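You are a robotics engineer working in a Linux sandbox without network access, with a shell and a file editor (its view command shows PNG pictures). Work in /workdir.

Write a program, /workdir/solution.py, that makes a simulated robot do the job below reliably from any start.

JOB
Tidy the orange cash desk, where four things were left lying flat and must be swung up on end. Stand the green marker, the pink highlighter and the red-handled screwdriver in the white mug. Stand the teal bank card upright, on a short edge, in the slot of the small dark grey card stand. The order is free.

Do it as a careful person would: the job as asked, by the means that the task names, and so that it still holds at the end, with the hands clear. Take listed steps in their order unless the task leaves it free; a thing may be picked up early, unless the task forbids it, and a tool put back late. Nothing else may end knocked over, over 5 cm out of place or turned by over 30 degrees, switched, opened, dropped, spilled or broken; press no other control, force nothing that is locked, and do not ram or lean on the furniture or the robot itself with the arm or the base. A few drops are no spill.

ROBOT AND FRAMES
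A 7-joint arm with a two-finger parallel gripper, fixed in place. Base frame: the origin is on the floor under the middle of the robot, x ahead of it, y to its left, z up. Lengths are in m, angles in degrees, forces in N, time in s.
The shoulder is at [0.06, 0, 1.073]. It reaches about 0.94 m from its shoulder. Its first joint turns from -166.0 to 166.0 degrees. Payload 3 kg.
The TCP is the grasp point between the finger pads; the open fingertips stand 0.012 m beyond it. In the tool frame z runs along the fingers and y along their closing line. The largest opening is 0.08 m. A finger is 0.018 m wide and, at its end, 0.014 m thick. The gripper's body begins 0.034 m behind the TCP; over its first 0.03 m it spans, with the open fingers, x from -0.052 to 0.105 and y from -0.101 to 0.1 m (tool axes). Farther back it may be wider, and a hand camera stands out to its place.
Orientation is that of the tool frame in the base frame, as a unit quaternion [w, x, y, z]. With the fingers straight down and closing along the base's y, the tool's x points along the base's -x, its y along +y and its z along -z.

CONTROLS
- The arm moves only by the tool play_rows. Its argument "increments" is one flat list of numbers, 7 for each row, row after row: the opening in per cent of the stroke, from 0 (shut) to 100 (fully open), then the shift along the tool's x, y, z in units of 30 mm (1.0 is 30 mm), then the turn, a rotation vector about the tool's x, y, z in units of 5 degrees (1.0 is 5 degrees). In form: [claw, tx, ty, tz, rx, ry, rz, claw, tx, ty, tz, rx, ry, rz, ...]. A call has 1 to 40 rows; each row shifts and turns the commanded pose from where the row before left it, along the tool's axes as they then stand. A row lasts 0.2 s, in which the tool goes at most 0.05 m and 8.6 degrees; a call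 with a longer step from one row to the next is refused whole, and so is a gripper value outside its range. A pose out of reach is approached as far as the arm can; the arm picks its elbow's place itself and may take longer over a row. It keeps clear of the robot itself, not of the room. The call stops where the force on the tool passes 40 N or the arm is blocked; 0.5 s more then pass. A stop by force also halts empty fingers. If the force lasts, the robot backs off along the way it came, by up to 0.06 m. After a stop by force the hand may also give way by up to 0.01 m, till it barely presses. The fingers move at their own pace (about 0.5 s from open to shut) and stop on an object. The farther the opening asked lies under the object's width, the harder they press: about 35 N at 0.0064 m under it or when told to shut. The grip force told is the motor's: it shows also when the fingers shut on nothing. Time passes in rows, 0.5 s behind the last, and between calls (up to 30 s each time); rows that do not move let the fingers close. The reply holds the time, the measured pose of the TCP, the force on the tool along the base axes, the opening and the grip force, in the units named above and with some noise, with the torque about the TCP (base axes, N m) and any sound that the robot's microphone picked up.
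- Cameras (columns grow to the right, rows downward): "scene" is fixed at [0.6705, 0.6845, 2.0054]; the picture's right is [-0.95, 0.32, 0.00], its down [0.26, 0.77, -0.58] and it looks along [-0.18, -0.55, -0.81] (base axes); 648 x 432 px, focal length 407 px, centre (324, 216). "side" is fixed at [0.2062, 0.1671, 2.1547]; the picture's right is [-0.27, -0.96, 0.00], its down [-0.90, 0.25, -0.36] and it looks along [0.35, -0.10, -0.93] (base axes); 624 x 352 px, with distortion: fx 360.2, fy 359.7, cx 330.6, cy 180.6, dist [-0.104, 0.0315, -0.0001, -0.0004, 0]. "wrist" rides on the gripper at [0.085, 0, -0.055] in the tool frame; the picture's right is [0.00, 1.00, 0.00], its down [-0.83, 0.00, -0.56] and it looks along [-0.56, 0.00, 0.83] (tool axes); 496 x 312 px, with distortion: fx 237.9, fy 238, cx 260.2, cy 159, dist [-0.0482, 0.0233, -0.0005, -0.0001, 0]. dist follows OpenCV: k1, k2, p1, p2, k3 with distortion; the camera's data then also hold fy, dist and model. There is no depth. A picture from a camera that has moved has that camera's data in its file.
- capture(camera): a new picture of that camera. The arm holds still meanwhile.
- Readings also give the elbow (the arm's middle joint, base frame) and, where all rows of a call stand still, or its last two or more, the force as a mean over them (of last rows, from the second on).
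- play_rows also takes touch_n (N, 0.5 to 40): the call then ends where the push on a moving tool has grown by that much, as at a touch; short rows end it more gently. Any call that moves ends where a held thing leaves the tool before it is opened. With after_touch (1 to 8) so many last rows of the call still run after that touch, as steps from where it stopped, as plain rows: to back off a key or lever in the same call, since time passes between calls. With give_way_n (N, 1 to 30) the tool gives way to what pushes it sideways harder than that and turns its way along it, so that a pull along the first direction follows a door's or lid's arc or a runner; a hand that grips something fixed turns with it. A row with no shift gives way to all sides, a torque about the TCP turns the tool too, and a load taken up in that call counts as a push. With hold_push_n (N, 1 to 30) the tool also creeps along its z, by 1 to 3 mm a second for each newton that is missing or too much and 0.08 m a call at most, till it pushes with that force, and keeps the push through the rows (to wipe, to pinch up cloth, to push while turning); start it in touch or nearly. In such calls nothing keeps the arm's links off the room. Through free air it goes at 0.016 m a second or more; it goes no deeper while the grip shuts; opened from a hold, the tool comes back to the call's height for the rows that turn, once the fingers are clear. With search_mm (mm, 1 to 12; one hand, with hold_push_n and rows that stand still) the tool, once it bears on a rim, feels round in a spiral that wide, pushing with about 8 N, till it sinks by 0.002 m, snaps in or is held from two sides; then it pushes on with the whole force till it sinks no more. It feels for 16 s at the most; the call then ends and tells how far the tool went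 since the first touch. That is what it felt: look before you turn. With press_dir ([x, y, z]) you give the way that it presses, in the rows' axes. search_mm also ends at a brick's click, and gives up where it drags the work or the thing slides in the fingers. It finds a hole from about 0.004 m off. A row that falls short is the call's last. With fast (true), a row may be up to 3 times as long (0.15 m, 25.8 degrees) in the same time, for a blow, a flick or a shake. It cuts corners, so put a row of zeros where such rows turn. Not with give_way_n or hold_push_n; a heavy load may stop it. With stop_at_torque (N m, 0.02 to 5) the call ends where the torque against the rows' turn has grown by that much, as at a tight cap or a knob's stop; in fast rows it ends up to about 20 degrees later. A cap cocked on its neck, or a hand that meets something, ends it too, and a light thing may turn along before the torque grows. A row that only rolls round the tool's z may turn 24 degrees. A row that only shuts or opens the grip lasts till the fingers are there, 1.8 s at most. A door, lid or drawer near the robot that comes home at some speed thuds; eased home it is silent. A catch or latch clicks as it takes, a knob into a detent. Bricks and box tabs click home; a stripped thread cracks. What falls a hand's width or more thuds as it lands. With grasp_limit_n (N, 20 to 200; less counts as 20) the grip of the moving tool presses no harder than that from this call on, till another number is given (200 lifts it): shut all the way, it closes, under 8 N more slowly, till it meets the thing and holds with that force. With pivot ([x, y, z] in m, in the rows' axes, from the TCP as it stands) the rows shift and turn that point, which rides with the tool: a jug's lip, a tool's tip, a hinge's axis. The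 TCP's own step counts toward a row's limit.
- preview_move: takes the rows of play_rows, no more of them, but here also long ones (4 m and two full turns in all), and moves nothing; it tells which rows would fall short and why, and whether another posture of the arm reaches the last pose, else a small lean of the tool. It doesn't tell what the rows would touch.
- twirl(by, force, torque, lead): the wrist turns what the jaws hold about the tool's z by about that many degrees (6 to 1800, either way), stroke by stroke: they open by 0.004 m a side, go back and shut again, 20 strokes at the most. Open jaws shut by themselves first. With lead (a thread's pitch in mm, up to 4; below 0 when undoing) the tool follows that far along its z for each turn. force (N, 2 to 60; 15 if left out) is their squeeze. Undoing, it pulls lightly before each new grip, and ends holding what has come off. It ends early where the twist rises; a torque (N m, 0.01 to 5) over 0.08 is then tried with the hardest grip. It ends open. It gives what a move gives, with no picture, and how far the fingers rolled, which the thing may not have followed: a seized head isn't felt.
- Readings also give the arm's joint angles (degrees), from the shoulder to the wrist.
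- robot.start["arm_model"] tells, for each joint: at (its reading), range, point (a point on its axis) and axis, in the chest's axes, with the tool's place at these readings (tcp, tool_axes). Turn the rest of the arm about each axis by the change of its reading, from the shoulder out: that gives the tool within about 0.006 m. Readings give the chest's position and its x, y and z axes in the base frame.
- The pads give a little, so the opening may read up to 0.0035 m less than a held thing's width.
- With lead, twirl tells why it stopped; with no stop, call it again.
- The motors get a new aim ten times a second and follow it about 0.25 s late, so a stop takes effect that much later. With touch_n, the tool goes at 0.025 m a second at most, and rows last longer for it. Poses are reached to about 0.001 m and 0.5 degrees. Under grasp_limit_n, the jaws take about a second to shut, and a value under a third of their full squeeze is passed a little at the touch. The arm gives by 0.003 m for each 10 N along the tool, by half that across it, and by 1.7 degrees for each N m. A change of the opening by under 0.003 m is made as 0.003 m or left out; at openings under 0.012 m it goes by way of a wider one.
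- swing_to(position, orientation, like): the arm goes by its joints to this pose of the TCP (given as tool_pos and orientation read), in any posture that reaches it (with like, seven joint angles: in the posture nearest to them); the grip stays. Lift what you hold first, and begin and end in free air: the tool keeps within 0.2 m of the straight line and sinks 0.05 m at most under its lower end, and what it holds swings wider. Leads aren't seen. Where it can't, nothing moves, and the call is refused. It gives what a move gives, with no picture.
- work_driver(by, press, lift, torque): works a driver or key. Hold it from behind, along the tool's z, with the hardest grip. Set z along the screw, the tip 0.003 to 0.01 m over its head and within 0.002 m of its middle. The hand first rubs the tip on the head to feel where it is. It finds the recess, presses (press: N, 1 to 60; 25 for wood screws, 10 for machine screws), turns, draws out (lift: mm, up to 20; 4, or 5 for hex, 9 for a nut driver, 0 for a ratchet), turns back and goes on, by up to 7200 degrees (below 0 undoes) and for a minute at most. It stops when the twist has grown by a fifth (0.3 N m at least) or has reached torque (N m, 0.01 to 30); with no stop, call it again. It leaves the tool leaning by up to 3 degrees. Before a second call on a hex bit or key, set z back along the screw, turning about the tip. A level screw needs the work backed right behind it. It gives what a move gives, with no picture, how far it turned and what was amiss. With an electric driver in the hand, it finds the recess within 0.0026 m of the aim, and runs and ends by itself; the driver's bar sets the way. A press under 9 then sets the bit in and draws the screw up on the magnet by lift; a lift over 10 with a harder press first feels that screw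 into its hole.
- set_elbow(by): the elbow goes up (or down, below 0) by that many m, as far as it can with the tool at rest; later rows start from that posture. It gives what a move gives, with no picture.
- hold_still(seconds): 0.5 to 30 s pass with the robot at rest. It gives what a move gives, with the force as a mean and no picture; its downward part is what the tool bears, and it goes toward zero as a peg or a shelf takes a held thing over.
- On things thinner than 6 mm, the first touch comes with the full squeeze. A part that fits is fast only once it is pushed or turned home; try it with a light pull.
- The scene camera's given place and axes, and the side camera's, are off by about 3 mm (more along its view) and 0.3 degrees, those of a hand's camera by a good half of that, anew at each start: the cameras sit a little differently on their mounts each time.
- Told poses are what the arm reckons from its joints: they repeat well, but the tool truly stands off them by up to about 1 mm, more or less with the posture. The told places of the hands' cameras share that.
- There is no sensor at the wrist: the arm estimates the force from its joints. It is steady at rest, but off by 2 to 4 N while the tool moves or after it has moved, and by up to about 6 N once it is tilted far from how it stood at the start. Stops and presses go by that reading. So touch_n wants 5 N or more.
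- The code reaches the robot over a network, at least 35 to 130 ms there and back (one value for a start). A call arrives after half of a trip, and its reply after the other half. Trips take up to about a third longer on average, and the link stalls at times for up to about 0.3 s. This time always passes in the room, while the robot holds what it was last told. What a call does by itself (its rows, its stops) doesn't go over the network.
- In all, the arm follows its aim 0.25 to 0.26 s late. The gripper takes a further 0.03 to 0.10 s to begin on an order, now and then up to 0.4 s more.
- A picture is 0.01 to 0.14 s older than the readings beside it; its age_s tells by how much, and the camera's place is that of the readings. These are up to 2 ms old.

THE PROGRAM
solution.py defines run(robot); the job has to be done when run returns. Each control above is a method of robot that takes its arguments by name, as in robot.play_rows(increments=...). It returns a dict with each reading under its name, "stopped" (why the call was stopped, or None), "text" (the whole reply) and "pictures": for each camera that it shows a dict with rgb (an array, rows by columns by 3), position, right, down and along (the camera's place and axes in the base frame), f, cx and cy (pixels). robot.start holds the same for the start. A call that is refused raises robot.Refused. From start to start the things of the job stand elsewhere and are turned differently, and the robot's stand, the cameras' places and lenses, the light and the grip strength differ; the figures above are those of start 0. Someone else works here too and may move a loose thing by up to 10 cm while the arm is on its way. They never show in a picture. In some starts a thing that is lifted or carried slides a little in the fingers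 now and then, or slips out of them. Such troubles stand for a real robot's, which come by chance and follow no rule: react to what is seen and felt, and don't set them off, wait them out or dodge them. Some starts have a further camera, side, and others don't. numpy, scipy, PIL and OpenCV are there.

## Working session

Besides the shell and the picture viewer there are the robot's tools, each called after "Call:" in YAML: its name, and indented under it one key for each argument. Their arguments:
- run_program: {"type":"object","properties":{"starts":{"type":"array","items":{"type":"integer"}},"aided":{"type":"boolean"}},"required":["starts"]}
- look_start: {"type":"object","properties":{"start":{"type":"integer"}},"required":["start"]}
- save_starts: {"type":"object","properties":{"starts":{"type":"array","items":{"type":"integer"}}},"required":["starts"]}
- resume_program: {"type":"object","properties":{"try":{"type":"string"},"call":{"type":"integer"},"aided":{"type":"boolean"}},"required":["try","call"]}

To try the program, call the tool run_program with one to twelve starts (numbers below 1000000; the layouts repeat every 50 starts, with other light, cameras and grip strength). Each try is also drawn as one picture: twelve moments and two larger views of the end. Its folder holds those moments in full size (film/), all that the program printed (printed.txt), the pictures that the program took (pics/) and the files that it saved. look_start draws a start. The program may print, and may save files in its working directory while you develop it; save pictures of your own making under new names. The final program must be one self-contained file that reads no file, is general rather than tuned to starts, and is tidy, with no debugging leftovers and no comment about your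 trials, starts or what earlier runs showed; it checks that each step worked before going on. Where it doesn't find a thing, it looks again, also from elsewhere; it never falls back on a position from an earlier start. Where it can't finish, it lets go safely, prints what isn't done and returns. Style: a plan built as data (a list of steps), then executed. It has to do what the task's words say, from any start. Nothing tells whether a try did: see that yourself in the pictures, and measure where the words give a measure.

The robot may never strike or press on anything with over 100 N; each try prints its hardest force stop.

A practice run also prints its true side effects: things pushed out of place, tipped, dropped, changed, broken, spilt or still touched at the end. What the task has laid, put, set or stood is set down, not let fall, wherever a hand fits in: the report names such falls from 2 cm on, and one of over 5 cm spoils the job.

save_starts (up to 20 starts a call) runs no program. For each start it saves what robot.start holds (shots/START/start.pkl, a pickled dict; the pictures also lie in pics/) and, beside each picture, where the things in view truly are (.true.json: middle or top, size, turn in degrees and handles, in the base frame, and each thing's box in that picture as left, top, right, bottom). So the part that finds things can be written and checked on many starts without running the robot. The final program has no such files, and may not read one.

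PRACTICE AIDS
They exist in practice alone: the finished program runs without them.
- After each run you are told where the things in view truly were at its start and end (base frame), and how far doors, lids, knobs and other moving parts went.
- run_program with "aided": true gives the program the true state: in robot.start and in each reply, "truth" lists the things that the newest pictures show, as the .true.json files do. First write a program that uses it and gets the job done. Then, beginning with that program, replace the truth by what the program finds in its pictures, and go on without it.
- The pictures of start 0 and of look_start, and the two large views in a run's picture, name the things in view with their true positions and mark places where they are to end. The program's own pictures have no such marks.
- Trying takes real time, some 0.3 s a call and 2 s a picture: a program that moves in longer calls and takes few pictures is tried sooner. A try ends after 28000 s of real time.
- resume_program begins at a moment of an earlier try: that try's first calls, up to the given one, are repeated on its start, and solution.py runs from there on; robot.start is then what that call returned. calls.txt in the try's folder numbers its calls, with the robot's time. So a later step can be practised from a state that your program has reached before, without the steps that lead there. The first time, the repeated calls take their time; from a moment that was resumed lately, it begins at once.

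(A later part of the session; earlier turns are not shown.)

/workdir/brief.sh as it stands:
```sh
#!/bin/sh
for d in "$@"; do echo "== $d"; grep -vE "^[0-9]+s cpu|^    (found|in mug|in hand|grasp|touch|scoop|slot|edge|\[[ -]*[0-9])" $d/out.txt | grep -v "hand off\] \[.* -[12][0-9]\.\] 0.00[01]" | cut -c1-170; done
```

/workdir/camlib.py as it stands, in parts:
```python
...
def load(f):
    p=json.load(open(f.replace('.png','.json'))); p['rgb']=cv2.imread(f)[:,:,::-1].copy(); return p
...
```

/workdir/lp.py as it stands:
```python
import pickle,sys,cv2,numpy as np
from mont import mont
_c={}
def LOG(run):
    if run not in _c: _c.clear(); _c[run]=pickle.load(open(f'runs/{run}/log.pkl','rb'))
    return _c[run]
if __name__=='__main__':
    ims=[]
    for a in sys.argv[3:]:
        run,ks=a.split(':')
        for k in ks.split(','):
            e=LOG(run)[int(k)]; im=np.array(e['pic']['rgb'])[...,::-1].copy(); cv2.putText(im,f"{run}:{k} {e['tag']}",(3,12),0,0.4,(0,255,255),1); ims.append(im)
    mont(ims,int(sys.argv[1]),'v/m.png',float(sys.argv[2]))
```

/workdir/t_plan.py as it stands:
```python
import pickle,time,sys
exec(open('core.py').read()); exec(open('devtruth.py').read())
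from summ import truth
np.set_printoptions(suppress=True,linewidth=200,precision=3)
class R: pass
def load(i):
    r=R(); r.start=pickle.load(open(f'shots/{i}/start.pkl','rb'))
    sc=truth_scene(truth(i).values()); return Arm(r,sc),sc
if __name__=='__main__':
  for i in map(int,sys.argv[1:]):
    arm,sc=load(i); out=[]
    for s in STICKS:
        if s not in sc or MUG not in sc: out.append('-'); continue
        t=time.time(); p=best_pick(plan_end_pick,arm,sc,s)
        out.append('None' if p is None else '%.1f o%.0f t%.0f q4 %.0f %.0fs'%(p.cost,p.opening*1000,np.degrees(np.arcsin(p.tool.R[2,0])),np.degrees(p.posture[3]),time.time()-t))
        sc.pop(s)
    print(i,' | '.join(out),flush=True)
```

Call:
run_program:
  starts: [69,70,72,74,75,76,77,78,79,80]
  aided: true

```text
start 69: the program ran to its end; ended at 532 s after 372 calls; force stops 0; side effects: none; picture: runs/041_start69/film.png
truly, at the start (base frame, m): marker pen middle [0.463, 0.28, 1.119], turned -74.0 degrees; mug middle [0.499, 0.563, 1.157], turned -88.0 degrees; highlighter middle [0.698, 0.398, 1.118], turned -118.0 degrees; cross screwdriver middle [0.609, 0.195, 1.117], turned -90.0 degrees; bank card middle [0.437, 0.435, 1.11], turned -90.0 degrees; payment card stand first well top [0.5, -0.055, 1.122], turned -90.0 degrees; card terminal clear key middle [0.447, 0.121, 1.153], slid to -0.0 (shut 0.0, open 0.003); card terminal seven key middle [0.473, 0.121, 1.153], slid to -0.0 (shut 0.0, open 0.003); card terminal zero key middle [0.447, 0.095, 1.153], slid to -0.0 (shut 0.0, open 0.003); card terminal eight key middle [0.473, 0.095, 1.153], slid to -0.0 (shut 0.0, open 0.003); card terminal four key middle [0.499, 0.121, 1.153], slid to -0.0 (shut 0.0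, open 0.003); card terminal enter key middle [0.447, 0.069, 1.153], slid to -0.0 (shut 0.0, open 0.003); card terminal five key middle [0.499, 0.095, 1.153], slid to -0.0 (shut 0.0, open 0.003); card terminal nine key middle [0.473, 0.069, 1.153], slid to -0.0 (shut 0.0, open 0.003); card terminal one key middle [0.525, 0.121, 1.153], slid to -0.0 (shut 0.0, open 0.003); card terminal six key middle [0.499, 0.069, 1.153], slid to -0.0 (shut 0.0, open 0.003)
truly, at the end (base frame, m): marker pen middle [0.521, 0.577, 1.185], turned 146.0 degrees; mug middle [0.499, 0.563, 1.157], turned -88.0 degrees; highlighter middle [0.484, 0.6, 1.178], turned 130.0 degrees; cross screwdriver middle [0.499, 0.555, 1.188], turned 118.0 degrees; bank card middle [0.502, -0.054, 1.165], turned -90.0 degrees; payment card stand first well top [0.5, -0.053, 1.122], turned -90.0 degrees; card terminal clear key middle [0.447, 0.121, 1.153], slid to -0.0 (shut 0.0, open 0.003); card terminal seven key middle [0.473, 0.121, 1.153], slid to -0.0 (shut 0.0, open 0.003); card terminal four key middle [0.499, 0.121, 1.153], slid to -0.0 (shut 0.0, open 0.003); card terminal one key middle [0.525, 0.121, 1.153], slid to -0.0 (shut 0.0, open 0.003)
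truly, parts that move: card terminal clear key slides from 0 (shut) to 3 (open) mm: -0 at the start, -0 to -0 on the way, -0 at the end; card terminal seven key slides from 0 (shut) to 3 (open) mm: -0 at the start, -0 to -0 on the way, -0 at the end; card terminal zero key slides from 0 (shut) to 3 (open) mm: -0 at the start, -0 to -0 on the way, -0 at the end; card terminal eight key slides from 0 (shut) to 3 (open) mm: -0 at the start, -0 to -0 on the way, -0 at the end; card terminal four key slides from 0 (shut) to 3 (open) mm: -0 at the start, -0 to -0 on the way, -0 at the end; card terminal enter key slides from 0 (shut) to 3 (open) mm: -0 at the start, -0 to -0 on the way, -0 at the end; card terminal five key slides from 0 (shut) to 3 (open) mm: -0 at the start, -0 to -0 on the way, -0 at the end; card terminal nine key slides from 0 (shut) to 3 (open) mm: -0 at the start, -0 to -0 on the way, -0 at the end

start 70: the program ran to its end; ended at 483 s after 351 calls; force stops 0; side effects: none; picture: runs/041_start70/film.png
truly, at the start (base frame, m): marker pen middle [0.494, 0.291, 1.119], turned 158.0 degrees; mug middle [0.795, 0.317, 1.157], turned -162.0 degrees; highlighter middle [0.655, 0.305, 1.118], turned -31.0 degrees; cross screwdriver middle [0.609, 0.145, 1.117], turned -90.0 degrees; bank card middle [0.437, 0.385, 1.11], turned -90.0 degrees; payment card stand first well top [0.5, -0.105, 1.122], turned -90.0 degrees; card terminal zero key middle [0.447, 0.045, 1.153], slid to -0.0 (shut 0.0, open 0.003); card terminal enter key middle [0.447, 0.019, 1.153], slid to -0.0 (shut 0.0, open 0.003); card terminal clear key middle [0.447, 0.071, 1.153], slid to -0.0 (shut 0.0, open 0.003); card terminal eight key middle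 [0.473, 0.045, 1.153], slid to -0.0 (shut 0.0, open 0.003); card terminal nine key middle [0.473, 0.019, 1.153], slid to -0.0 (shut 0.0, open 0.003); card terminal seven key middle [0.473, 0.071, 1.153], slid to -0.0 (shut 0.0, open 0.003); card terminal five key middle [0.499, 0.045, 1.153], slid to -0.0 (shut 0.0, open 0.003); card terminal six key middle [0.499, 0.019, 1.153], slid to -0.0 (shut 0.0, open 0.003); card terminal four key middle [0.499, 0.071, 1.153], slid to -0.0 (shut 0.0, open 0.003); card terminal two key middle [0.525, 0.045, 1.153], slid to -0.0 (shut 0.0, open 0.003)
truly, at the end (base frame, m): marker pen middle [0.802, 0.343, 1.184], turned -36.0 degrees; mug middle [0.795, 0.317, 1.157], turned -162.0 degrees; highlighter middle [0.825, 0.312, 1.178], turned 89.0 degrees; cross screwdriver middle [0.789, 0.309, 1.188], turned 130.0 degrees; bank card middle [0.498, -0.107, 1.165], turned 90.0 degrees; payment card stand first well top [0.5, -0.108, 1.122], turned -90.0 degrees; card terminal one key middle [0.525, 0.071, 1.153], slid to -0.0 (shut 0.0, open 0.003); card terminal two key middle [0.525, 0.045, 1.153], slid to -0.0 (shut 0.0, open 0.003); card terminal four key middle [0.499, 0.071, 1.153], slid to -0.0 (shut 0.0, open 0.003); card terminal middle [0.53, 0.045, 1.141], turned -90.0 degrees; card terminal three key middle [0.525, 0.019, 1.153], slid to -0.0 (shut 0.0, open 0.003); card terminal five key middle [0.499, 0.045, 1.153], slid to -0.0 (shut 0.0, open 0.003); card terminal seven key middle [0.473, 0.071, 1.153], slid to -0.0 (shut 0.0, open 0.003); card terminal six key middle [0.499, 0.019, 1.153], slid to -0.0 (shut 0.0, open 0.003); card terminal eight key middle [0.473, 0.045, 1.153], slid to -0.0 (shut 0.0, open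 0.003); card terminal clear key middle [0.447, 0.071, 1.153], slid to -0.0 (shut 0.0, open 0.003)
truly, parts that move: card terminal zero key slides from 0 (shut) to 3 (open) mm: -0 at the start, -0 to -0 on the way, -0 at the end; card terminal enter key slides from 0 (shut) to 3 (open) mm: -0 at the start, -0 to -0 on the way, -0 at the end; card terminal clear key slides from 0 (shut) to 3 (open) mm: -0 at the start, -0 to -0 on the way, -0 at the end; card terminal eight key slides from 0 (shut) to 3 (open) mm: -0 at the start, -0 to -0 on the way, -0 at the end; card terminal nine key slides from 0 (shut) to 3 (open) mm: -0 at the start, -0 to -0 on the way, -0 at the end; card terminal seven key slides from 0 (shut) to 3 (open) mm: -0 at the start, -0 to -0 on the way, -0 at the end; card terminal five key slides from 0 (shut) to 3 (open) mm: -0 at the start, -0 to -0 on the way, -0 at the end; card terminal six key slides from 0 (shut) to 3 (open) mm: -0 at the start, -0 to -0 on the way, -0 at the end

start 72: the program ran to its end; ended at 799 s after 500 calls; force stops 0; side effects: none; picture: runs/041_start72/film.png
truly, at the start (base frame, m): marker pen middle [0.473, 0.292, 1.119], turned -62.0 degrees; mug middle [0.698, 0.514, 1.157], turned -146.0 degrees; highlighter middle [0.66, 0.303, 1.118], turned 108.0 degrees; cross screwdriver middle [0.609, 0.145, 1.117], turned -90.0 degrees; bank card middle [0.437, 0.385, 1.11], turned -90.0 degrees; payment card stand first well top [0.5, -0.105, 1.122], turned -90.0 degrees; card terminal clear key middle [0.447, 0.071, 1.153], slid to -0.0 (shut 0.0, open 0.003); card terminal zero key middle [0.447, 0.045, 1.153], slid to -0.0 (shut 0.0, open 0.003); card terminal enter key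 middle [0.447, 0.019, 1.153], slid to -0.0 (shut 0.0, open 0.003); card terminal seven key middle [0.473, 0.071, 1.153], slid to -0.0 (shut 0.0, open 0.003); card terminal eight key middle [0.473, 0.045, 1.153], slid to -0.0 (shut 0.0, open 0.003); card terminal nine key middle [0.473, 0.019, 1.153], slid to -0.0 (shut 0.0, open 0.003); card terminal four key middle [0.499, 0.071, 1.153], slid to -0.0 (shut 0.0, open 0.003); card terminal five key middle [0.499, 0.045, 1.153], slid to -0.0 (shut 0.0, open 0.003); card terminal six key middle [0.499, 0.019, 1.153], slid to -0.0 (shut 0.0, open 0.003); card terminal one key middle [0.525, 0.071, 1.153], slid to -0.0 (shut 0.0, open 0.003)
truly, at the end (base frame, m): marker pen middle [0.721, 0.506, 1.184], turned 111.0 degrees; mug middle [0.7, 0.514, 1.157], turned -143.0 degrees; highlighter middle [0.711, 0.541, 1.178], turned 2.0 degrees; cross screwdriver middle [0.742, 0.465, 1.117], turned 67.0 degrees; bank card middle [0.499, -0.107, 1.165], turned -90.0 degrees; payment card stand first well top [0.5, -0.108, 1.122], turned -90.0 degrees
truly, parts that move: card terminal clear key slides from 0 (shut) to 3 (open) mm: -0 at the start, -0 to -0 on the way, -0 at the end; card terminal zero key slides from 0 (shut) to 3 (open) mm: -0 at the start, -0 to -0 on the way, -0 at the end; card terminal enter key slides from 0 (shut) to 3 (open) mm: -0 at the start, -0 to -0 on the way, -0 at the end; card terminal seven key slides from 0 (shut) to 3 (open) mm: -0 at the start, -0 to -0 on the way, -0 at the end; card terminal eight key slides from 0 (shut) to 3 (open) mm: -0 at the start, -0 to -0 on the way, -0 at the end; card terminal nine key slides from 0 (shut) to 3 (open) mm: -0 at the start, -0 to -0 on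 the way, -0 at the end; card terminal four key slides from 0 (shut) to 3 (open) mm: -0 at the start, -0 to -0 on the way, -0 at the end; card terminal five key slides from 0 (shut) to 3 (open) mm: -0 at the start, -0 to -0 on the way, -0 at the end

start 74: the program ran to its end; ended at 374 s after 245 calls; force stops 0; side effects: none; picture: runs/041_start74/film.png
truly, at the start (base frame, m): marker pen middle [0.407, -0.162, 1.119], turned 48.0 degrees; mug middle [0.865, -0.163, 1.157], turned -49.0 degrees; highlighter middle [0.57, -0.255, 1.118], turned 114.0 degrees; cross screwdriver middle [0.462, -0.328, 1.117], turned -135.0 degrees; bank card middle [0.511, -0.037, 1.11], turned -135.0 degrees; payment card stand first well top [0.209, -0.428, 1.122], turned -135.0 degrees; card terminal enter key middle [0.259, -0.303, 1.153], slid to -0.0 (shut 0.0, open 0.003); card terminal nine key middle [0.277, -0.321, 1.153], slid to -0.0 (shut 0.0, open 0.003); card terminal zero key middle [0.277, -0.284, 1.153], slid to -0.0 (shut 0.0, open 0.003); card terminal eight key middle [0.296, -0.303, 1.153], slid to -0.0 (shut 0.0, open 0.003); card terminal six key middle [0.296, -0.339, 1.153], slid to -0.0 (shut 0.0, open 0.003); card terminal clear key middle [0.296, -0.266, 1.153], slid to -0.0 (shut 0.0, open 0.003); card terminal five key middle [0.314, -0.321, 1.153], slid to -0.0 (shut 0.0, open 0.003); card terminal seven key middle [0.314, -0.284, 1.153], slid to -0.0 (shut 0.0, open 0.003); card terminal three key middle [0.314, -0.358, 1.153], slid to -0.0 (shut 0.0, open 0.003); card terminal four key middle [0.332, -0.303, 1.153], slid to -0.0 (shut 0.0, open 0.003)
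truly, at the end (base frame, m): marker pen middle [0.851, -0.173, 1.184], turned -105.0 degrees; mug middle [0.864, -0.163, 1.157], turned -50.0 degrees; highlighter middle [0.868, -0.131, 1.178], turned 52.0 degrees; cross screwdriver middle [0.828, -0.14, 1.188], turned 59.0 degrees; bank card middle [0.209, -0.425, 1.165], turned 45.0 degrees; payment card stand first well top [0.21, -0.426, 1.122], turned -135.0 degrees; card terminal one key middle [0.351, -0.321, 1.153], slid to -0.0 (shut 0.0, open 0.003); card terminal four key middle [0.332, -0.303, 1.153], slid to -0.0 (shut 0.0, open 0.003); card terminal two key middle [0.332, -0.339, 1.153], slid to -0.0 (shut 0.0, open 0.003); card terminal middle [0.336, -0.343, 1.141], turned -135.0 degrees; card terminal seven key middle [0.314, -0.284, 1.153], slid to -0.0 (shut 0.0, open 0.003); card terminal five key middle [0.314, -0.321, 1.153], slid to -0.0 (shut 0.0, open 0.003); card terminal three key middle [0.314, -0.358, 1.153], slid to -0.0 (shut 0.0, open 0.003); card terminal clear key middle [0.296, -0.266, 1.153], slid to -0.0 (shut 0.0, open 0.003); card terminal eight key middle [0.296, -0.303, 1.153], slid to -0.0 (shut 0.0, open 0.003); card terminal six key middle [0.296, -0.339, 1.153], slid to -0.0 (shut 0.0, open 0.003)
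truly, parts that move: card terminal enter key slides from 0 (shut) to 3 (open) mm: -0 at the start, -0 to -0 on the way, -0 at the end; card terminal nine key slides from 0 (shut) to 3 (open) mm: -0 at the start, -0 to -0 on the way, -0 at the end; card terminal zero key slides from 0 (shut) to 3 (open) mm: -0 at the start, -0 to -0 on the way, -0 at the end; card terminal eight key slides from 0 (shut) to 3 (open) mm: -0 at the start, -0 to -0 on the way, -0 at the end; card terminal six key slides from 0 (shut) to 3 (open) mm: -0 at the start, -0 to -0 on the way, -0 at the end; card terminal clear key slides from 0 (shut) to 3 (open) mm: -0 at the start, -0 to -0 on the way, -0 at the end; card terminal five key slides from 0 (shut) to 3 (open) mm: -0 at the start, -0 to -0 on the way, -0 at the end; card terminal seven key slides from 0 (shut) to 3 (open) mm: -0 at the start, -0 to -0 on the way, -0 at the end

start 75: the program ran to its end; ended at 625 s after 431 calls; force stops 0; side effects: none; picture: runs/041_start75/film.png
truly, at the start (base frame, m): marker pen middle [0.608, 0.36, 1.119], turned 134.0 degrees; mug middle [0.819, 0.294, 1.157], turned 152.0 degrees; highlighter middle [0.69, 0.165, 1.118], turned 173.0 degrees; cross screwdriver middle [0.609, 0.095, 1.117], turned -90.0 degrees; bank card middle [0.437, 0.335, 1.11], turned -90.0 degrees; payment card stand first well top [0.5, -0.155, 1.122], turned -90.0 degrees; card terminal clear key middle [0.447, 0.021, 1.153], slid to -0.0 (shut 0.0, open 0.003); card terminal seven key middle [0.473, 0.021, 1.153], slid to -0.0 (shut 0.0, open 0.003); card terminal four key middle [0.499, 0.021, 1.153], slid to -0.0 (shut 0.0, open 0.003); card terminal zero key middle [0.447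, -0.005, 1.153], slid to -0.0 (shut 0.0, open 0.003)
truly, at the end (base frame, m): marker pen middle [0.832, 0.267, 1.183], turned 31.0 degrees; mug middle [0.821, 0.295, 1.157], turned 150.0 degrees; highlighter middle [0.822, 0.283, 1.175], turned -138.0 degrees; cross screwdriver middle [0.821, 0.308, 1.188], turned 68.0 degrees; bank card middle [0.498, -0.154, 1.165], turned -90.0 degrees; payment card stand first well top [0.5, -0.153, 1.122], turned -90.0 degrees; card terminal one key middle [0.525, 0.021, 1.153], slid to -0.0 (shut 0.0, open 0.003); card terminal two key middle [0.525, -0.005, 1.153], slid to -0.0 (shut 0.0, open 0.003); card terminal four key middle [0.499, 0.021, 1.153], slid to -0.0 (shut 0.0, open 0.003); card terminal middle [0.53, -0.005, 1.141], turned -90.0 degrees; card terminal three key middle [0.525, -0.031, 1.153], slid to -0.0 (shut 0.0, open 0.003); card terminal five key middle [0.499, -0.005, 1.153], slid to -0.0 (shut 0.0, open 0.003); card terminal seven key middle [0.473, 0.021, 1.153], slid to -0.0 (shut 0.0, open 0.003); card terminal six key middle [0.499, -0.031, 1.153], slid to -0.0 (shut 0.0, open 0.003); card terminal eight key middle [0.473, -0.005, 1.153], slid to -0.0 (shut 0.0, open 0.003); pay sign middle [0.8, -0.155, 1.153], turned -90.0 degrees
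truly, parts that move: card terminal clear key slides from 0 (shut) to 3 (open) mm: -0 at the start, -0 to -0 on the way, -0 at the end; card terminal seven key slides from 0 (shut) to 3 (open) mm: -0 at the start, -0 to -0 on the way, -0 at the end; card terminal four key slides from 0 (shut) to 3 (open) mm: -0 at the start, -0 to -0 on the way, -0 at the end; card terminal zero key slides from 0 (shut) to 3 (open) mm: -0 at the start, -0 to -0 on the way, -0 at the end; card terminal one key slides from 0 (shut) to 3 (open) mm: -0 at the start, -0 to -0 on the way, -0 at the end; card terminal five key slides from 0 (shut) to 3 (open) mm: -0 at the start, -0 to -0 on the way, -0 at the end; card terminal two key slides from 0 (shut) to 3 (open) mm: -0 at the start, -0 to -0 on the way, -0 at the end; card terminal eight key slides from 0 (shut) to 3 (open) mm: -0 at the start, -0 to -0 on the way, -0 at the end

start 76: the program ran to its end; ended at 378 s after 248 calls; force stops 0; side effects: none; picture: runs/041_start76/film.png
truly, at the start (base frame, m): marker pen middle [0.413, 0.293, 1.119], turned -169.0 degrees; mug middle [0.706, 0.579, 1.157], turned 85.0 degrees; highlighter middle [0.779, 0.301, 1.118], turned -163.0 degrees; cross screwdriver middle [0.559, 0.195, 1.117], turned -90.0 degrees; bank card middle [0.387, 0.435, 1.11], turned -90.0 degrees; payment card stand first well top [0.45, -0.055, 1.122], turned -90.0 degrees; card terminal clear key middle [0.397, 0.121, 1.153], slid to -0.0 (shut 0.0, open 0.003); card terminal seven key middle [0.423, 0.121, 1.153], slid to -0.0 (shut 0.0, open 0.003); card terminal zero key middle [0.397, 0.095, 1.153], slid to -0.0 (shut 0.0, open 0.003); card terminal eight key middle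 [0.423, 0.095, 1.153], slid to -0.0 (shut 0.0, open 0.003); card terminal four key middle [0.449, 0.121, 1.153], slid to -0.0 (shut 0.0, open 0.003); card terminal enter key middle [0.397, 0.069, 1.153], slid to -0.0 (shut 0.0, open 0.003); card terminal five key middle [0.449, 0.095, 1.153], slid to -0.0 (shut 0.0, open 0.003); card terminal nine key middle [0.423, 0.069, 1.153], slid to -0.0 (shut 0.0, open 0.003); card terminal one key middle [0.475, 0.121, 1.153], slid to -0.0 (shut 0.0, open 0.003); card terminal six key middle [0.449, 0.069, 1.153], slid to -0.0 (shut 0.0, open 0.003)
truly, at the end (base frame, m): marker pen middle [0.695, 0.54, 1.185], turned 67.0 degrees; mug middle [0.706, 0.579, 1.157], turned 85.0 degrees; highlighter middle [0.703, 0.576, 1.178], turned 63.0 degrees; cross screwdriver middle [0.678, 0.559, 1.188], turned 78.0 degrees; bank card middle [0.45, -0.056, 1.165], turned 90.0 degrees; payment card stand first well top [0.45, -0.057, 1.122], turned -90.0 degrees
truly, parts that move: card terminal clear key slides from 0 (shut) to 3 (open) mm: -0 at the start, -0 to -0 on the way, -0 at the end; card terminal seven key slides from 0 (shut) to 3 (open) mm: -0 at the start, -0 to -0 on the way, -0 at the end; card terminal zero key slides from 0 (shut) to 3 (open) mm: -0 at the start, -0 to -0 on the way, -0 at the end; card terminal eight key slides from 0 (shut) to 3 (open) mm: -0 at the start, -0 to -0 on the way, -0 at the end; card terminal four key slides from 0 (shut) to 3 (open) mm: -0 at the start, -0 to -0 on the way, -0 at the end; card terminal enter key slides from 0 (shut) to 3 (open) mm: -0 at the start, -0 to -0 on the way, -0 at the end; card terminal five key slides from 0 (shut) to 3 (open) mm: -0 at the start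, -0 to -0 on the way, -0 at the end; card terminal nine key slides from 0 (shut) to 3 (open) mm: -0 at the start, -0 to -0 on the way, -0 at the end

start 77: the program ran to its end; ended at 551 s after 359 calls; force stops 0; side effects: none; picture: runs/041_start77/film.png
truly, at the start (base frame, m): marker pen middle [0.38, 0.132, 1.119], turned -26.0 degrees; mug middle [0.808, 0.363, 1.157], turned 98.0 degrees; highlighter middle [0.734, 0.115, 1.118], turned 131.0 degrees; cross screwdriver middle [0.559, 0.095, 1.117], turned -90.0 degrees; bank card middle [0.387, 0.335, 1.11], turned -90.0 degrees; payment card stand first well top [0.45, -0.155, 1.122], turned -90.0 degrees; card terminal clear key middle [0.397, 0.021, 1.153], slid to -0.0 (shut 0.0, open 0.003); card terminal seven key middle [0.423, 0.021, 1.153], slid to -0.0 (shut 0.0, open 0.003); card terminal zero key middle [0.397, -0.005, 1.153], slid to -0.0 (shut 0.0, open 0.003); card terminal four key middle [0.449, 0.021, 1.153], slid to -0.0 (shut 0.0, open 0.003); card terminal eight key middle [0.423, -0.005, 1.153], slid to -0.0 (shut 0.0, open 0.003); card terminal enter key middle [0.397, -0.031, 1.153], slid to -0.0 (shut 0.0, open 0.003); card terminal one key middle [0.475, 0.021, 1.153], slid to -0.0 (shut 0.0, open 0.003); card terminal five key middle [0.449, -0.005, 1.153], slid to -0.0 (shut 0.0, open 0.003); card terminal nine key middle [0.423, -0.031, 1.153], slid to -0.0 (shut 0.0, open 0.003); card terminal two key middle [0.475, -0.005, 1.153], slid to -0.0 (shut 0.0, open 0.003)
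truly, at the end (base frame, m): marker pen middle [0.809, 0.369, 1.185], turned -77.0 degrees; mug middle [0.808, 0.362, 1.157], turned 100.0 degrees; highlighter middle [0.827, 0.338, 1.178], turned -26.0 degrees; cross screwdriver middle [0.787, 0.342, 1.187], turned 146.0 degrees; bank card middle [0.449, -0.154, 1.165], turned 90.0 degrees; payment card stand first well top [0.45, -0.153, 1.122], turned -90.0 degrees; cash desk upper drawer middle [0.762, 0.215, 0.926], slid to 0.0 (shut 0.0, open 0.328)
truly, parts that move: card terminal clear key slides from 0 (shut) to 3 (open) mm: -0 at the start, -0 to -0 on the way, -0 at the end; card terminal seven key slides from 0 (shut) to 3 (open) mm: -0 at the start, -0 to -0 on the way, -0 at the end; card terminal zero key slides from 0 (shut) to 3 (open) mm: -0 at the start, -0 to -0 on the way, -0 at the end; card terminal four key slides from 0 (shut) to 3 (open) mm: -0 at the start, -0 to -0 on the way, -0 at the end; card terminal eight key slides from 0 (shut) to 3 (open) mm: -0 at the start, -0 to -0 on the way, -0 at the end; card terminal enter key slides from 0 (shut) to 3 (open) mm: -0 at the start, -0 to -0 on the way, -0 at the end; card terminal one key slides from 0 (shut) to 3 (open) mm: -0 at the start, -0 to -0 on the way, -0 at the end; card terminal five key slides from 0 (shut) to 3 (open) mm: -0 at the start, -0 to -0 on the way, -0 at the end

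start 78: the program ran to its end; ended at 425 s after 287 calls; force stops 0; side effects: none; picture: runs/041_start78/film.png
truly, at the start (base frame, m): marker pen middle [0.446, 0.228, 1.119], turned 137.0 degrees; mug middle [0.622, 0.238, 1.157], turned 9.0 degrees; highlighter middle [0.528, 0.413, 1.118], turned 2.0 degrees; cross screwdriver middle [0.609, 0.095, 1.117], turned -90.0 degrees; bank card middle [0.437, 0.335, 1.11], turned -90.0 degrees; payment card stand first well top [0.5, -0.155, 1.122], turned -90.0 degrees; card terminal clear key middle [0.447, 0.021, 1.153], slid to -0.0 (shut 0.0, open 0.003)
truly, at the end (base frame, m): marker pen middle [0.618, 0.218, 1.184], turned -60.0 degrees; mug middle [0.621, 0.237, 1.157], turned 7.0 degrees; highlighter middle [0.611, 0.253, 1.178], turned 55.0 degrees; cross screwdriver middle [0.6, 0.227, 1.176], turned -131.0 degrees; bank card middle [0.502, -0.158, 1.165], turned 90.0 degrees; payment card stand first well top [0.5, -0.158, 1.122], turned -90.0 degrees; card terminal one key middle [0.525, 0.021, 1.153], slid to -0.0 (shut 0.0, open 0.003); card terminal two key middle [0.525, -0.005, 1.153], slid to -0.0 (shut 0.0, open 0.003); card terminal four key middle [0.499, 0.021, 1.153], slid to -0.0 (shut 0.0, open 0.003); card terminal five key middle [0.499, -0.005, 1.153], slid to -0.0 (shut 0.0, open 0.003); card terminal middle [0.53, -0.005, 1.141], turned -90.0 degrees; card terminal three key middle [0.525, -0.031, 1.153], slid to -0.0 (shut 0.0, open 0.003); card terminal seven key middle [0.473, 0.021, 1.153], slid to -0.0 (shut 0.0, open 0.003); card terminal six key middle [0.499, -0.031, 1.153], slid to -0.0 (shut 0.0, open 0.003); card terminal eight key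 middle [0.473, -0.005, 1.153], slid to -0.0 (shut 0.0, open 0.003); card terminal clear key middle [0.447, 0.021, 1.153], slid to -0.0 (shut 0.0, open 0.003)
truly, parts that move: card terminal clear key slides from 0 (shut) to 3 (open) mm: -0 at the start, -0 to -0 on the way, -0 at the end; card terminal four key slides from 0 (shut) to 3 (open) mm: -0 at the start, -0 to -0 on the way, -0 at the end; card terminal seven key slides from 0 (shut) to 3 (open) mm: -0 at the start, -0 to -0 on the way, -0 at the end; card terminal one key slides from 0 (shut) to 3 (open) mm: -0 at the start, -0 to -0 on the way, -0 at the end; card terminal five key slides from 0 (shut) to 3 (open) mm: -0 at the start, -0 to -0 on the way, -0 at the end; card terminal eight key slides from 0 (shut) to 3 (open) mm: -0 at the start, -0 to -0 on the way, -0 at the end; card terminal two key slides from 0 (shut) to 3 (open) mm: -0 at the start, -0 to -0 on the way, -0 at the end; card terminal zero key slides from 0 (shut) to 3 (open) mm: -0 at the start, -0 to -0 on the way, -0 at the end

start 79: the program ran to its end; ended at 390 s after 255 calls; force stops 1, the hardest at 40 N; side effects: none; picture: runs/041_start79/film.png
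truly, at the start (base frame, m): marker pen middle [0.409, 0.166, 1.119], turned -73.0 degrees; mug middle [0.668, 0.311, 1.157], turned 112.0 degrees; highlighter middle [0.504, 0.178, 1.118], turned -123.0 degrees; cross screwdriver middle [0.559, 0.095, 1.117], turned -90.0 degrees; bank card middle [0.387, 0.335, 1.11], turned -90.0 degrees; payment card stand first well top [0.45, -0.155, 1.122], turned -90.0 degrees; card terminal nine key middle [0.423, -0.031, 1.153], slid to -0.0 (shut 0.0, open 0.003); card terminal eight key middle [0.423, -0.005, 1.153], slid to -0.0 (shut 0.0, open 0.003); card terminal six key middle [0.449, -0.031, 1.153], slid to -0.0 (shut 0.0, open 0.003); card terminal five key middle [0.449, -0.005, 1.153], slid to -0.0 (shut 0.0, open 0.003); card terminal enter key middle [0.397, -0.031, 1.153], slid to -0.0 (shut 0.0, open 0.003); card terminal zero key middle [0.397, -0.005, 1.153], slid to -0.0 (shut 0.0, open 0.003); card terminal seven key middle [0.423, 0.021, 1.153], slid to -0.0 (shut 0.0, open 0.003); card terminal four key middle [0.449, 0.021, 1.153], slid to -0.0 (shut 0.0, open 0.003); card terminal three key middle [0.475, -0.031, 1.153], slid to -0.0 (shut 0.0, open 0.003); card terminal clear key middle [0.397, 0.021, 1.153], slid to -0.0 (shut 0.0, open 0.003)
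truly, at the end (base frame, m): marker pen middle [0.693, 0.28, 1.185], turned 134.0 degrees; mug middle [0.668, 0.311, 1.157], turned 112.0 degrees; highlighter middle [0.677, 0.319, 1.178], turned -98.0 degrees; cross screwdriver middle [0.65, 0.294, 1.187], turned 132.0 degrees; bank card middle [0.451, -0.154, 1.165], turned 90.0 degrees; payment card stand first well top [0.45, -0.153, 1.122], turned -90.0 degrees; card terminal one key middle [0.475, 0.021, 1.153], slid to -0.0 (shut 0.0, open 0.003); card terminal two key middle [0.475, -0.005, 1.153], slid to -0.0 (shut 0.0, open 0.003); card terminal middle [0.48, -0.005, 1.141], turned -90.0 degrees; card terminal four key middle [0.449, 0.021, 1.153], slid to -0.0 (shut 0.0, open 0.003); card terminal three key middle [0.475, -0.031, 1.153], slid to -0.0 (shut 0.0, open 0.003); card terminal five key middle [0.449, -0.005, 1.153], slid to -0.0 (shut 0.0, open 0.003); card terminal seven key middle [0.423, 0.021, 1.153], slid to -0.0 (shut 0.0, open 0.003); card terminal six key middle [0.449, -0.031, 1.153], slid to -0.0 (shut 0.0, open 0.003); card terminal eight key middle [0.423, -0.005, 1.153], slid to -0.0 (shut 0.0, open 0.003); pay sign middle [0.75, -0.155, 1.153], turned -90.0 degrees
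truly, parts that move: card terminal nine key slides from 0 (shut) to 3 (open) mm: -0 at the start, -0 to -0 on the way, -0 at the end; card terminal eight key slides from 0 (shut) to 3 (open) mm: -0 at the start, -0 to -0 on the way, -0 at the end; card terminal six key slides from 0 (shut) to 3 (open) mm: -0 at the start, -0 to -0 on the way, -0 at the end; card terminal five key slides from 0 (shut) to 3 (open) mm: -0 at the start, -0 to -0 on the way, -0 at the end; card terminal enter key slides from 0 (shut) to 3 (open) mm: -0 at the start, -0 to -0 on the way, -0 at the end; card terminal zero key slides from 0 (shut) to 3 (open) mm: -0 at the start, -0 to -0 on the way, -0 at the end; card terminal seven key slides from 0 (shut) to 3 (open) mm: -0 at the start, -0 to -0 on the way, -0 at the end; card terminal four key slides from 0 (shut) to 3 (open) mm: -0 at the start, -0 to -0 on the way, -0 at the end

start 80: the program ran to its end; ended at 383 s after 253 calls; force stops 0; side effects: none; picture: runs/041_start80/film.png
truly, at the start (base frame, m): marker pen middle [0.684, 0.349, 1.119], turned 89.0 degrees; mug middle [0.795, 0.335, 1.157], turned -140.0 degrees; highlighter middle [0.717, 0.191, 1.118], turned -179.0 degrees; cross screwdriver middle [0.659, 0.145, 1.117], turned -90.0 degrees; bank card middle [0.487, 0.385, 1.11], turned -90.0 degrees; payment card stand first well top [0.55, -0.105, 1.122], turned -90.0 degrees; card terminal clear key middle [0.497, 0.071, 1.153], slid to -0.0 (shut 0.0, open 0.003); card terminal zero key middle [0.497, 0.045, 1.153], slid to -0.0 (shut 0.0, open 0.003); card terminal enter key middle [0.497, 0.019, 1.153], slid to -0.0 (shut 0.0, open 0.003); card terminal seven key middle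 [0.523, 0.071, 1.153], slid to -0.0 (shut 0.0, open 0.003); card terminal eight key middle [0.523, 0.045, 1.153], slid to -0.0 (shut 0.0, open 0.003); card terminal nine key middle [0.523, 0.019, 1.153], slid to -0.0 (shut 0.0, open 0.003); card terminal four key middle [0.549, 0.071, 1.153], slid to -0.0 (shut 0.0, open 0.003); card terminal five key middle [0.549, 0.045, 1.153], slid to -0.0 (shut 0.0, open 0.003); card terminal six key middle [0.549, 0.019, 1.153], slid to -0.0 (shut 0.0, open 0.003); card terminal one key middle [0.575, 0.071, 1.153], slid to -0.0 (shut 0.0, open 0.003)
truly, at the end (base frame, m): marker pen middle [0.815, 0.325, 1.185], turned 108.0 degrees; mug middle [0.795, 0.335, 1.157], turned -140.0 degrees; highlighter middle [0.809, 0.369, 1.178], turned 97.0 degrees; cross screwdriver middle [0.785, 0.352, 1.187], turned 81.0 degrees; bank card middle [0.548, -0.107, 1.165], turned 90.0 degrees; payment card stand first well top [0.55, -0.108, 1.122], turned -90.0 degrees; card terminal one key middle [0.575, 0.071, 1.153], slid to -0.0 (shut 0.0, open 0.003); card terminal four key middle [0.549, 0.071, 1.153], slid to -0.0 (shut 0.0, open 0.003); card terminal two key middle [0.575, 0.045, 1.153], slid to -0.0 (shut 0.0, open 0.003); card terminal middle [0.58, 0.045, 1.141], turned -90.0 degrees; card terminal seven key middle [0.523, 0.071, 1.153], slid to -0.0 (shut 0.0, open 0.003); card terminal five key middle [0.549, 0.045, 1.153], slid to -0.0 (shut 0.0, open 0.003); card terminal three key middle [0.575, 0.019, 1.153], slid to -0.0 (shut 0.0, open 0.003); card terminal clear key middle [0.497, 0.071, 1.153], slid to -0.0 (shut 0.0, open 0.003); card terminal eight key middle [0.523, 0.045, 1.153], slid to -0.0 (shut 0.0,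 open 0.003); card terminal six key middle [0.549, 0.019, 1.153], slid to -0.0 (shut 0.0, open 0.003)
truly, parts that move: card terminal clear key slides from 0 (shut) to 3 (open) mm: -0 at the start, -0 to -0 on the way, -0 at the end; card terminal zero key slides from 0 (shut) to 3 (open) mm: -0 at the start, -0 to -0 on the way, -0 at the end; card terminal enter key slides from 0 (shut) to 3 (open) mm: -0 at the start, -0 to -0 on the way, -0 at the end; card terminal seven key slides from 0 (shut) to 3 (open) mm: -0 at the start, -0 to -0 on the way, -0 at the end; card terminal eight key slides from 0 (shut) to 3 (open) mm: -0 at the start, -0 to -0 on the way, -0 at the end; card terminal nine key slides from 0 (shut) to 3 (open) mm: -0 at the start, -0 to -0 on the way, -0 at the end; card terminal four key slides from 0 (shut) to 3 (open) mm: -0 at the start, -0 to -0 on the way, -0 at the end; card terminal five key slides from 0 (shut) to 3 (open) mm: -0 at the start, -0 to -0 on the way, -0 at the end
```

```bash
cd /workdir; ./brief.sh runs/041_start* | grep -v "in hand off" | grep -v "^END" | cut -c1-160 | sed 's/; the commanded pose is now the measured one*//' | uniq -c | cut -c5-; ls -la runs/041_start72 | head
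```

```text
  1 == runs/041_start69
  1     [stop] play_rows stopped in row 7: the held thing left the tool [0.6746, 0.3554, 1.1757] [0.0, -0.1, 0.0] 61.8
  1 pink highlighter, pick_up: the pink highlighter slipped out of the fingers
  1    NOT in mug pink [1.11, 1.127]
  1     [truly moved] pink highlighter [0.697, 0.396, 1.119] [0.702, 0.333, 1.119] pick_up pink 24
  1 pink highlighter, pick_up: the pink highlighter was moved
  1    [HOLD CHANGED] green before err [ 2 -4  1] after err [ 1 -1 -3] 3.0
  1     [stop] play_rows stopped in row 19: the held thing left the tool [0.7209, 0.1678, 1.216] [0.2, -0.1, -0.1] 354.1
  1 teal bank card, square_up: the move was cut short (stopped in row 19: the held thing left the tool)
  1     [refused] swing_to [-2.2, -52.6, -19.5, 138.8, 16.6, 71.8, 48.9] [2.8, -69.6, -6.7, 150.4, -3.6, 56.6, 80.9]
  1 All four things stand where they should.
  1 == runs/041_start70
  1     [stop] play_rows stopped in row 4: the held thing left the tool [0.613, 0.3295, 1.1533] [0.1, 0.2, -1.5] 57.0
  1 pink highlighter, pick_up: the hand could not back out (stopped in row 4: the held thing left the tool)
  1    NOT in mug pink [1.11, 1.127]
  1     [stop] play_rows stopped in row 6: the held thing left the tool [0.6586, 0.3024, 1.2719] [-0.6, 0.9, -0.1] 86.0
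  1 pink highlighter, stand_in_mug: the move was cut short (stopped in row 6: the held thing left the tool)
  1    NOT in mug pink [1.107, 1.13]
  1     [stop] play_rows stopped in row 6: the held thing left the tool [0.5351, 0.2738, 1.1661] [2.4, 2.0, 1.9] 178.6
  1 green marker, pick_up: the green marker slipped out of the fingers
  1     [refused] swing_to [29.1, 6.2, -5.0, 92.6, 14.9, 95.1, -134.3] [13.0, 27.9, 8.7, 49.4, 7.2, 74.3, -185.1]
  1    NOT in mug green [1.107, 1.13]
  1    [HOLD CHANGED] red before err [0 0 0] after err [-1 -1  0] 5.0
  1    [HOLD CHANGED] red before err [1 1 1] after err [1 2 2] 4.0
  1    NOT in mug green [1.116, 1.252]
  1 All four things stand where they should.
  1 == runs/041_start72
  1     [truly moved] green marker [0.473, 0.292, 1.119] [0.517, 0.251, 1.119] pick_up green 33
  1 green marker, pick_up: the green marker was moved
  1     [stop] play_rows stopped in row 7: the held thing left the tool [0.6551, 0.3595, 1.3127] [-3.6, 0.3, -0.1] 216.0
  1     [sound] heard: thud 216.0
  1 red-handled screwdriver, stand_in_mug: the move was cut short (stopped in row 7: the held thing left the tool)
  1    NOT in mug red [1.106, 1.128]
  6 red-handled screwdriver, pick_up: found no way to get at the red-handled screwdriver
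  1     [stop] play_rows stopped in row 4: the held thing left the tool [0.4848, 0.29, 1.2291] [-1.6, -0.1, -1.6] 389.1
  1 teal bank card, square_up: the move was cut short (stopped in row 4: the held thing left the tool)
  1     [refused] swing_to [22.3, -46.6, -22.1, 132.6, -26.1, 69.9, -155.1] [19.8, -75.2, -15.4, 153.6, -38.5, 55.1, -189.6]
  1     [other posture] [-0.5, -71.9, -5.4, 155.5, -14.9, 46.4, -207.4] [  20.  -75.  -15.  154.  -39.   55. -190.]
  1     [stop] play_rows stopped in row 4: the held thing left the tool [0.4753, 0.3264, 1.2283] [-1.3, 0.6, -0.6] 479.9
  1 teal bank card, square_up: the move was cut short (stopped in row 4: the held thing left the tool)
  7 red-handled screwdriver, pick_up: found no way to get at the red-handled screwdriver
  1 Not done: red-handled screwdriver
  1 == runs/041_start74
  1 All four things stand where they should.
  1 == runs/041_start75
  1    [HOLD CHANGED] pink before err [ 1 -1  1] after err [3 0 0] 0.0
  1     [stop] play_rows stopped in row 5: the held thing left the tool [0.6001, 0.384, 1.2425] [0.8, 0.2, 2.8] 132.2
  1 green marker, stand_in_mug: the move was cut short (stopped in row 5: the held thing left the tool)
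  1    NOT in mug green [1.107, 1.13]
  1     [stop] play_rows stopped in row 4: the held thing left the tool [0.5938, 0.428, 1.223] [-0.7, -1.2, 2.5] 157.1
  1 green marker, stand_in_mug: the move was cut short (stopped in row 4: the held thing left the tool)
  1    NOT in mug green [1.105, 1.132]
  1     [truly moved] red-handled screwdriver [0.609, 0.095, 1.117] [0.603, 0.178, 1.117] set_down  80
  1     [stop] play_rows stopped in row 40: the held thing left the tool [0.6118, -0.1727, 1.2146] [3.2, 1.0, 0.9] 395.2
  1 teal bank card, square_up: the move was cut short (stopped in row 40: the held thing left the tool)
  1 All four things stand where they should.
  1 == runs/041_start76
  2    NOT in mug red [1.116, 1.26]
  1 All four things stand where they should.
  1 == runs/041_start77
  1     [truly moved] pink highlighter [0.734, 0.115, 1.118] [0.726, 0.024, 1.118] pick_up pink 16
  1 pink highlighter, pick_up: the pink highlighter is no longer where it was
  1     [refused] swing_to [15.1, 8.9, 5.6, 83.8, 19.4, 50.6, 86.6] [5.5, 29.2, 2.5, 52.0, 45.1, 79.2, 98.2]
  1 All four things stand where they should.
  1 == runs/041_start78
  1     [truly moved] red-handled screwdriver [0.609, 0.095, 1.117] [0.661, 0.078, 1.117] pick_up red 53
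  1 red-handled screwdriver, pick_up: the red-handled screwdriver was moved
  1     [truly moved] red-handled screwdriver [0.661, 0.078, 1.117] [0.488, 0.513, 1.117] set_down  63
  1    NOT in mug pink [1.117, 1.239]
  1 All four things stand where they should.
  1 == runs/041_start79
  1     [stop] play_rows stopped in row 4: the force on the tool passed its limit at 40 N (the readings are from af [0.385, 0.3357, 1.1247] [-0.7, -1.2, 1.6] 269.9
  1     [other posture] [2.3, 29.5, -10.0, 51.0, 62.4, 109.0, 91.1] [-13.  30.  17.  52.  49. 104.  94.]
  1 All four things stand where they should.
  1 == runs/041_start80
  1     [truly moved] green marker [0.684, 0.349, 1.119] [0.625, 0.353, 1.119] pick_up green 32
  1 green marker, pick_up: the green marker was moved
  1 All four things stand where they should.
total 132600
drwxr-xr-x   4 agent agent      4096 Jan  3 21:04 .
drwxr-xr-x 135 agent agent      4096 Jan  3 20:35 ..
-rw-r--r--   1 agent agent     10234 Jan  1  1970 calls.txt
drwxr-xr-x   2 agent agent      4096 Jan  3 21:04 film
-rw-r--r--   1 agent agent   1797589 Jan  1  1970 film.png
-rw-r--r--   1 agent agent 133821135 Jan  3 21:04 log.pkl
-rw-r--r--   1 agent agent     10618 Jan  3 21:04 out.txt
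drwxr-xr-x   2 agent agent     20480 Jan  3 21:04 pics
-rw-r--r--   1 agent agent         0 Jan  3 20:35 printed.txt
```

View /workdir/runs/041_start72/film.png

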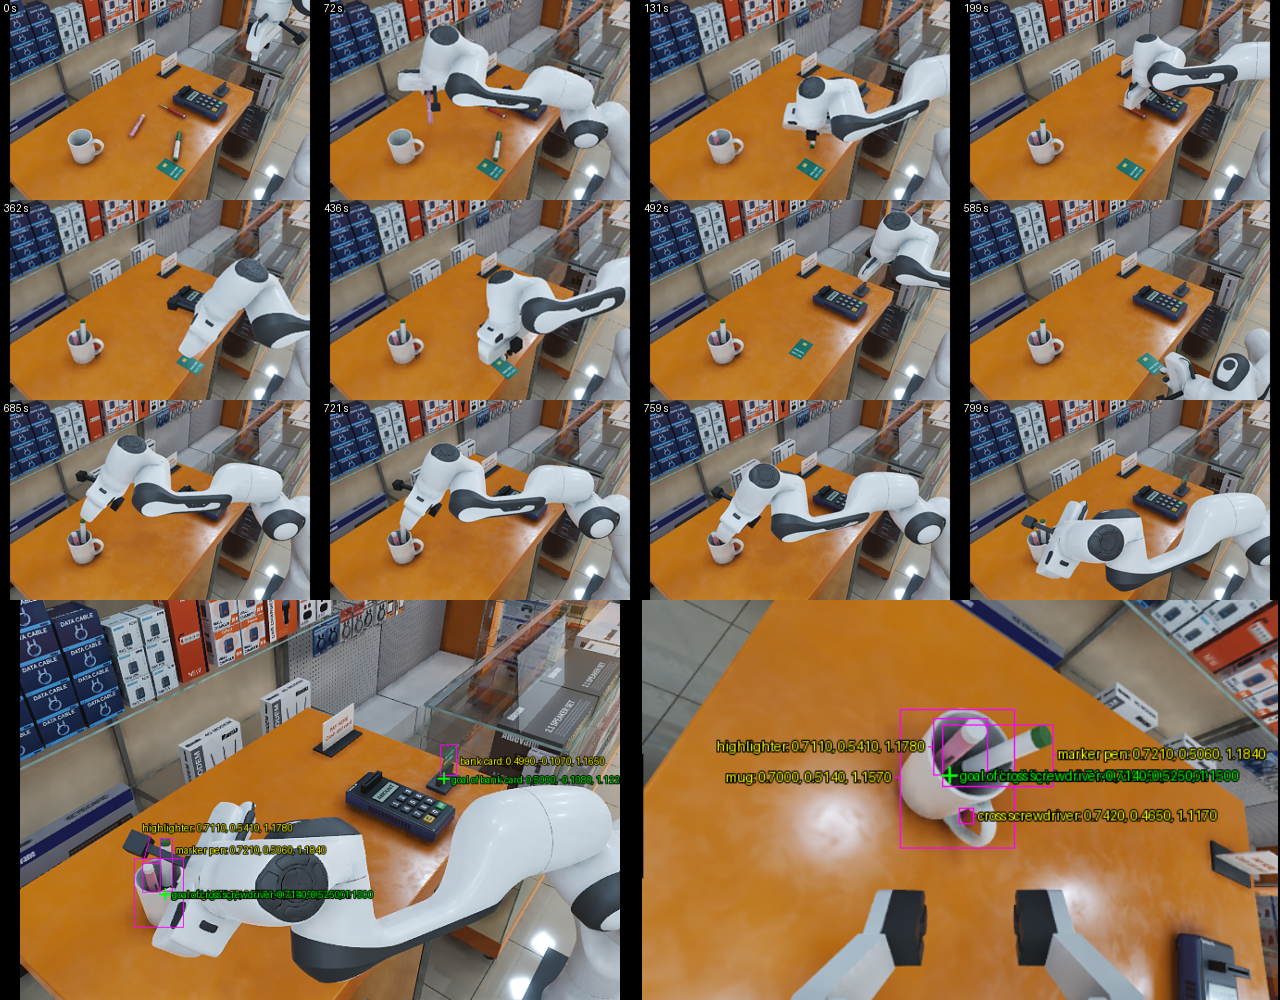

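```bash
cd /workdir && cat t_log.py | head -30; cat t_far.py; grep -n "found red\|pick_up red" runs/041_start72/out.txt | head; python3 - <<'EOF'
import pickle
L=pickle.load(open('/workdir/runs/041_start72/log.pkl','rb'))
ks=[i for i,e in enumerate(L) if e['tag']=='locate red' and e['cam']=='wrist']
print(ks)
small=[{k:v for k,v in e.items() if k!='pic'} for e in L]
pickle.dump(small,open('/workdir/case72.pkl','wb'))
EOF
```

```text
from t_plan import *
from lp import LOG
import glob
ALL={t.name:t for t in (*STICKS,CARD,MUG,STAND,TERMINAL,SIGN,DESK)}
def mk(run,k):
    e=LOG(run)[k]; i=int(run.split('start')[1])%50
    st=pickle.load(open(f'shots/{i}/start.pkl','rb')); model=Kinematics(st); tool=Pose(*e['tool'])
    parts=robot_parts(model,e['q'],tool,e['width'])[:2 if e['cam']=='wrist' else None]
    if e['load'] and ALL[e['load']] in STICKS:
        L=ALL[e['load']]; parts.append(tool.then(Pose(*e['hold'])).place(grid((-1,1),(-1,1),(-1,1))*(L.radius,L.radius,L.length/2)))
    v=View(e['pic'],parts)
    if e['cam']=='wrist': v.camera=v.camera.moved(-tool.R@e['mount'])
    elif run>'015': v.camera=v.camera.moved(-e['mount'])
    sc=Scene(); sc.update({ALL[n]:Pose(*p) for n,p in e['scene'].items()}); sc.standing={ALL[n] for n in e['standing']}
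    T={NAMES[t['name']]:t for t in e['truth'] or [] if t['name'] in NAMES}
    return e,v,sc,tool,T
from t_plan import *
i=int(sys.argv[1])
for r in (0.86,0.89,0.91,0.93,0.95):
    arm,sc=load(i); d=unit(flat(sc[MUG].p-arm.model.shoulder)); sc[MUG]=Pose(flat(arm.model.shoulder)+r*d+DESK_TOP*UP,sc[MUG].R); out=[]
    for s in STICKS:
        sc[s]=s.resting(flat(arm.model.shoulder)+0.55*d,bearing(d))
        for o in STICKS:
            if o is not s and o not in sc.standing: sc.pop(o,None)
        t=time.time(); p=plan_end_pick(arm,sc,s)
        if not p: out.append('FAIL'); break
        arm.opening=0.0; arm.take(s,p[0].inverse().then(sc[s]))
        chain, cost = mug_seats(arm, sc, s, arm.hold.pick(None).pick([0] * 3000))
        n=[len(arm.options(c,np.isfinite(cost)).index) for c in (chain[:1],chain[1:2],chain[2:3],chain)]
        try: best, posture = arm.choose(chain, cost, 1, 'seat')
        except Setback: out.append('NOSEAT'); break
        sc[s]=chain[2].pick(best).then(arm.hold); sc.standing.add(s); arm.load=None
        out.append('tilt %.0f n%s side %.1f %.0fs'%(np.degrees(np.arcsin(p[0].R[2,0])),n,unit(flat(sc[s].p-sc[MUG].p))@d,time.time()-t))
    print(r,' | '.join(out),flush=True)
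38:    found red-handled screwdriver [ 0.229 -0.121  0.007] err [0 1 0]
39:188s cpu43 p59 pick_up red
50:    found red-handled screwdriver [0.36  0.2   0.007] err [-1  1  0]
51:225s cpu50 p71 pick_up red
58:    found red-handled screwdriver [0.358 0.2   0.007] err [-3  0  0]
59:242s cpu62 p76 pick_up red
66:    found red-handled screwdriver [0.359 0.199 0.007] err [-1 -1  0]
67:259s cpu73 p81 pick_up red
74:    found red-handled screwdriver [0.361 0.199 0.007] err [ 1 -1  0]
75:275s cpu84 p86 pick_up red
[56, 57, 58, 66, 67, 70, 73, 74, 75, 78, 79, 80, 83, 84, 85, 88, 89, 90, 93, 94, 95, 173, 174, 175, 178, 179, 180, 181, 184, 187, 188, 189, 192, 193, 194, 195, 198, 201, 202, 203, 206, 207, 208, 211, 212, 213]
```

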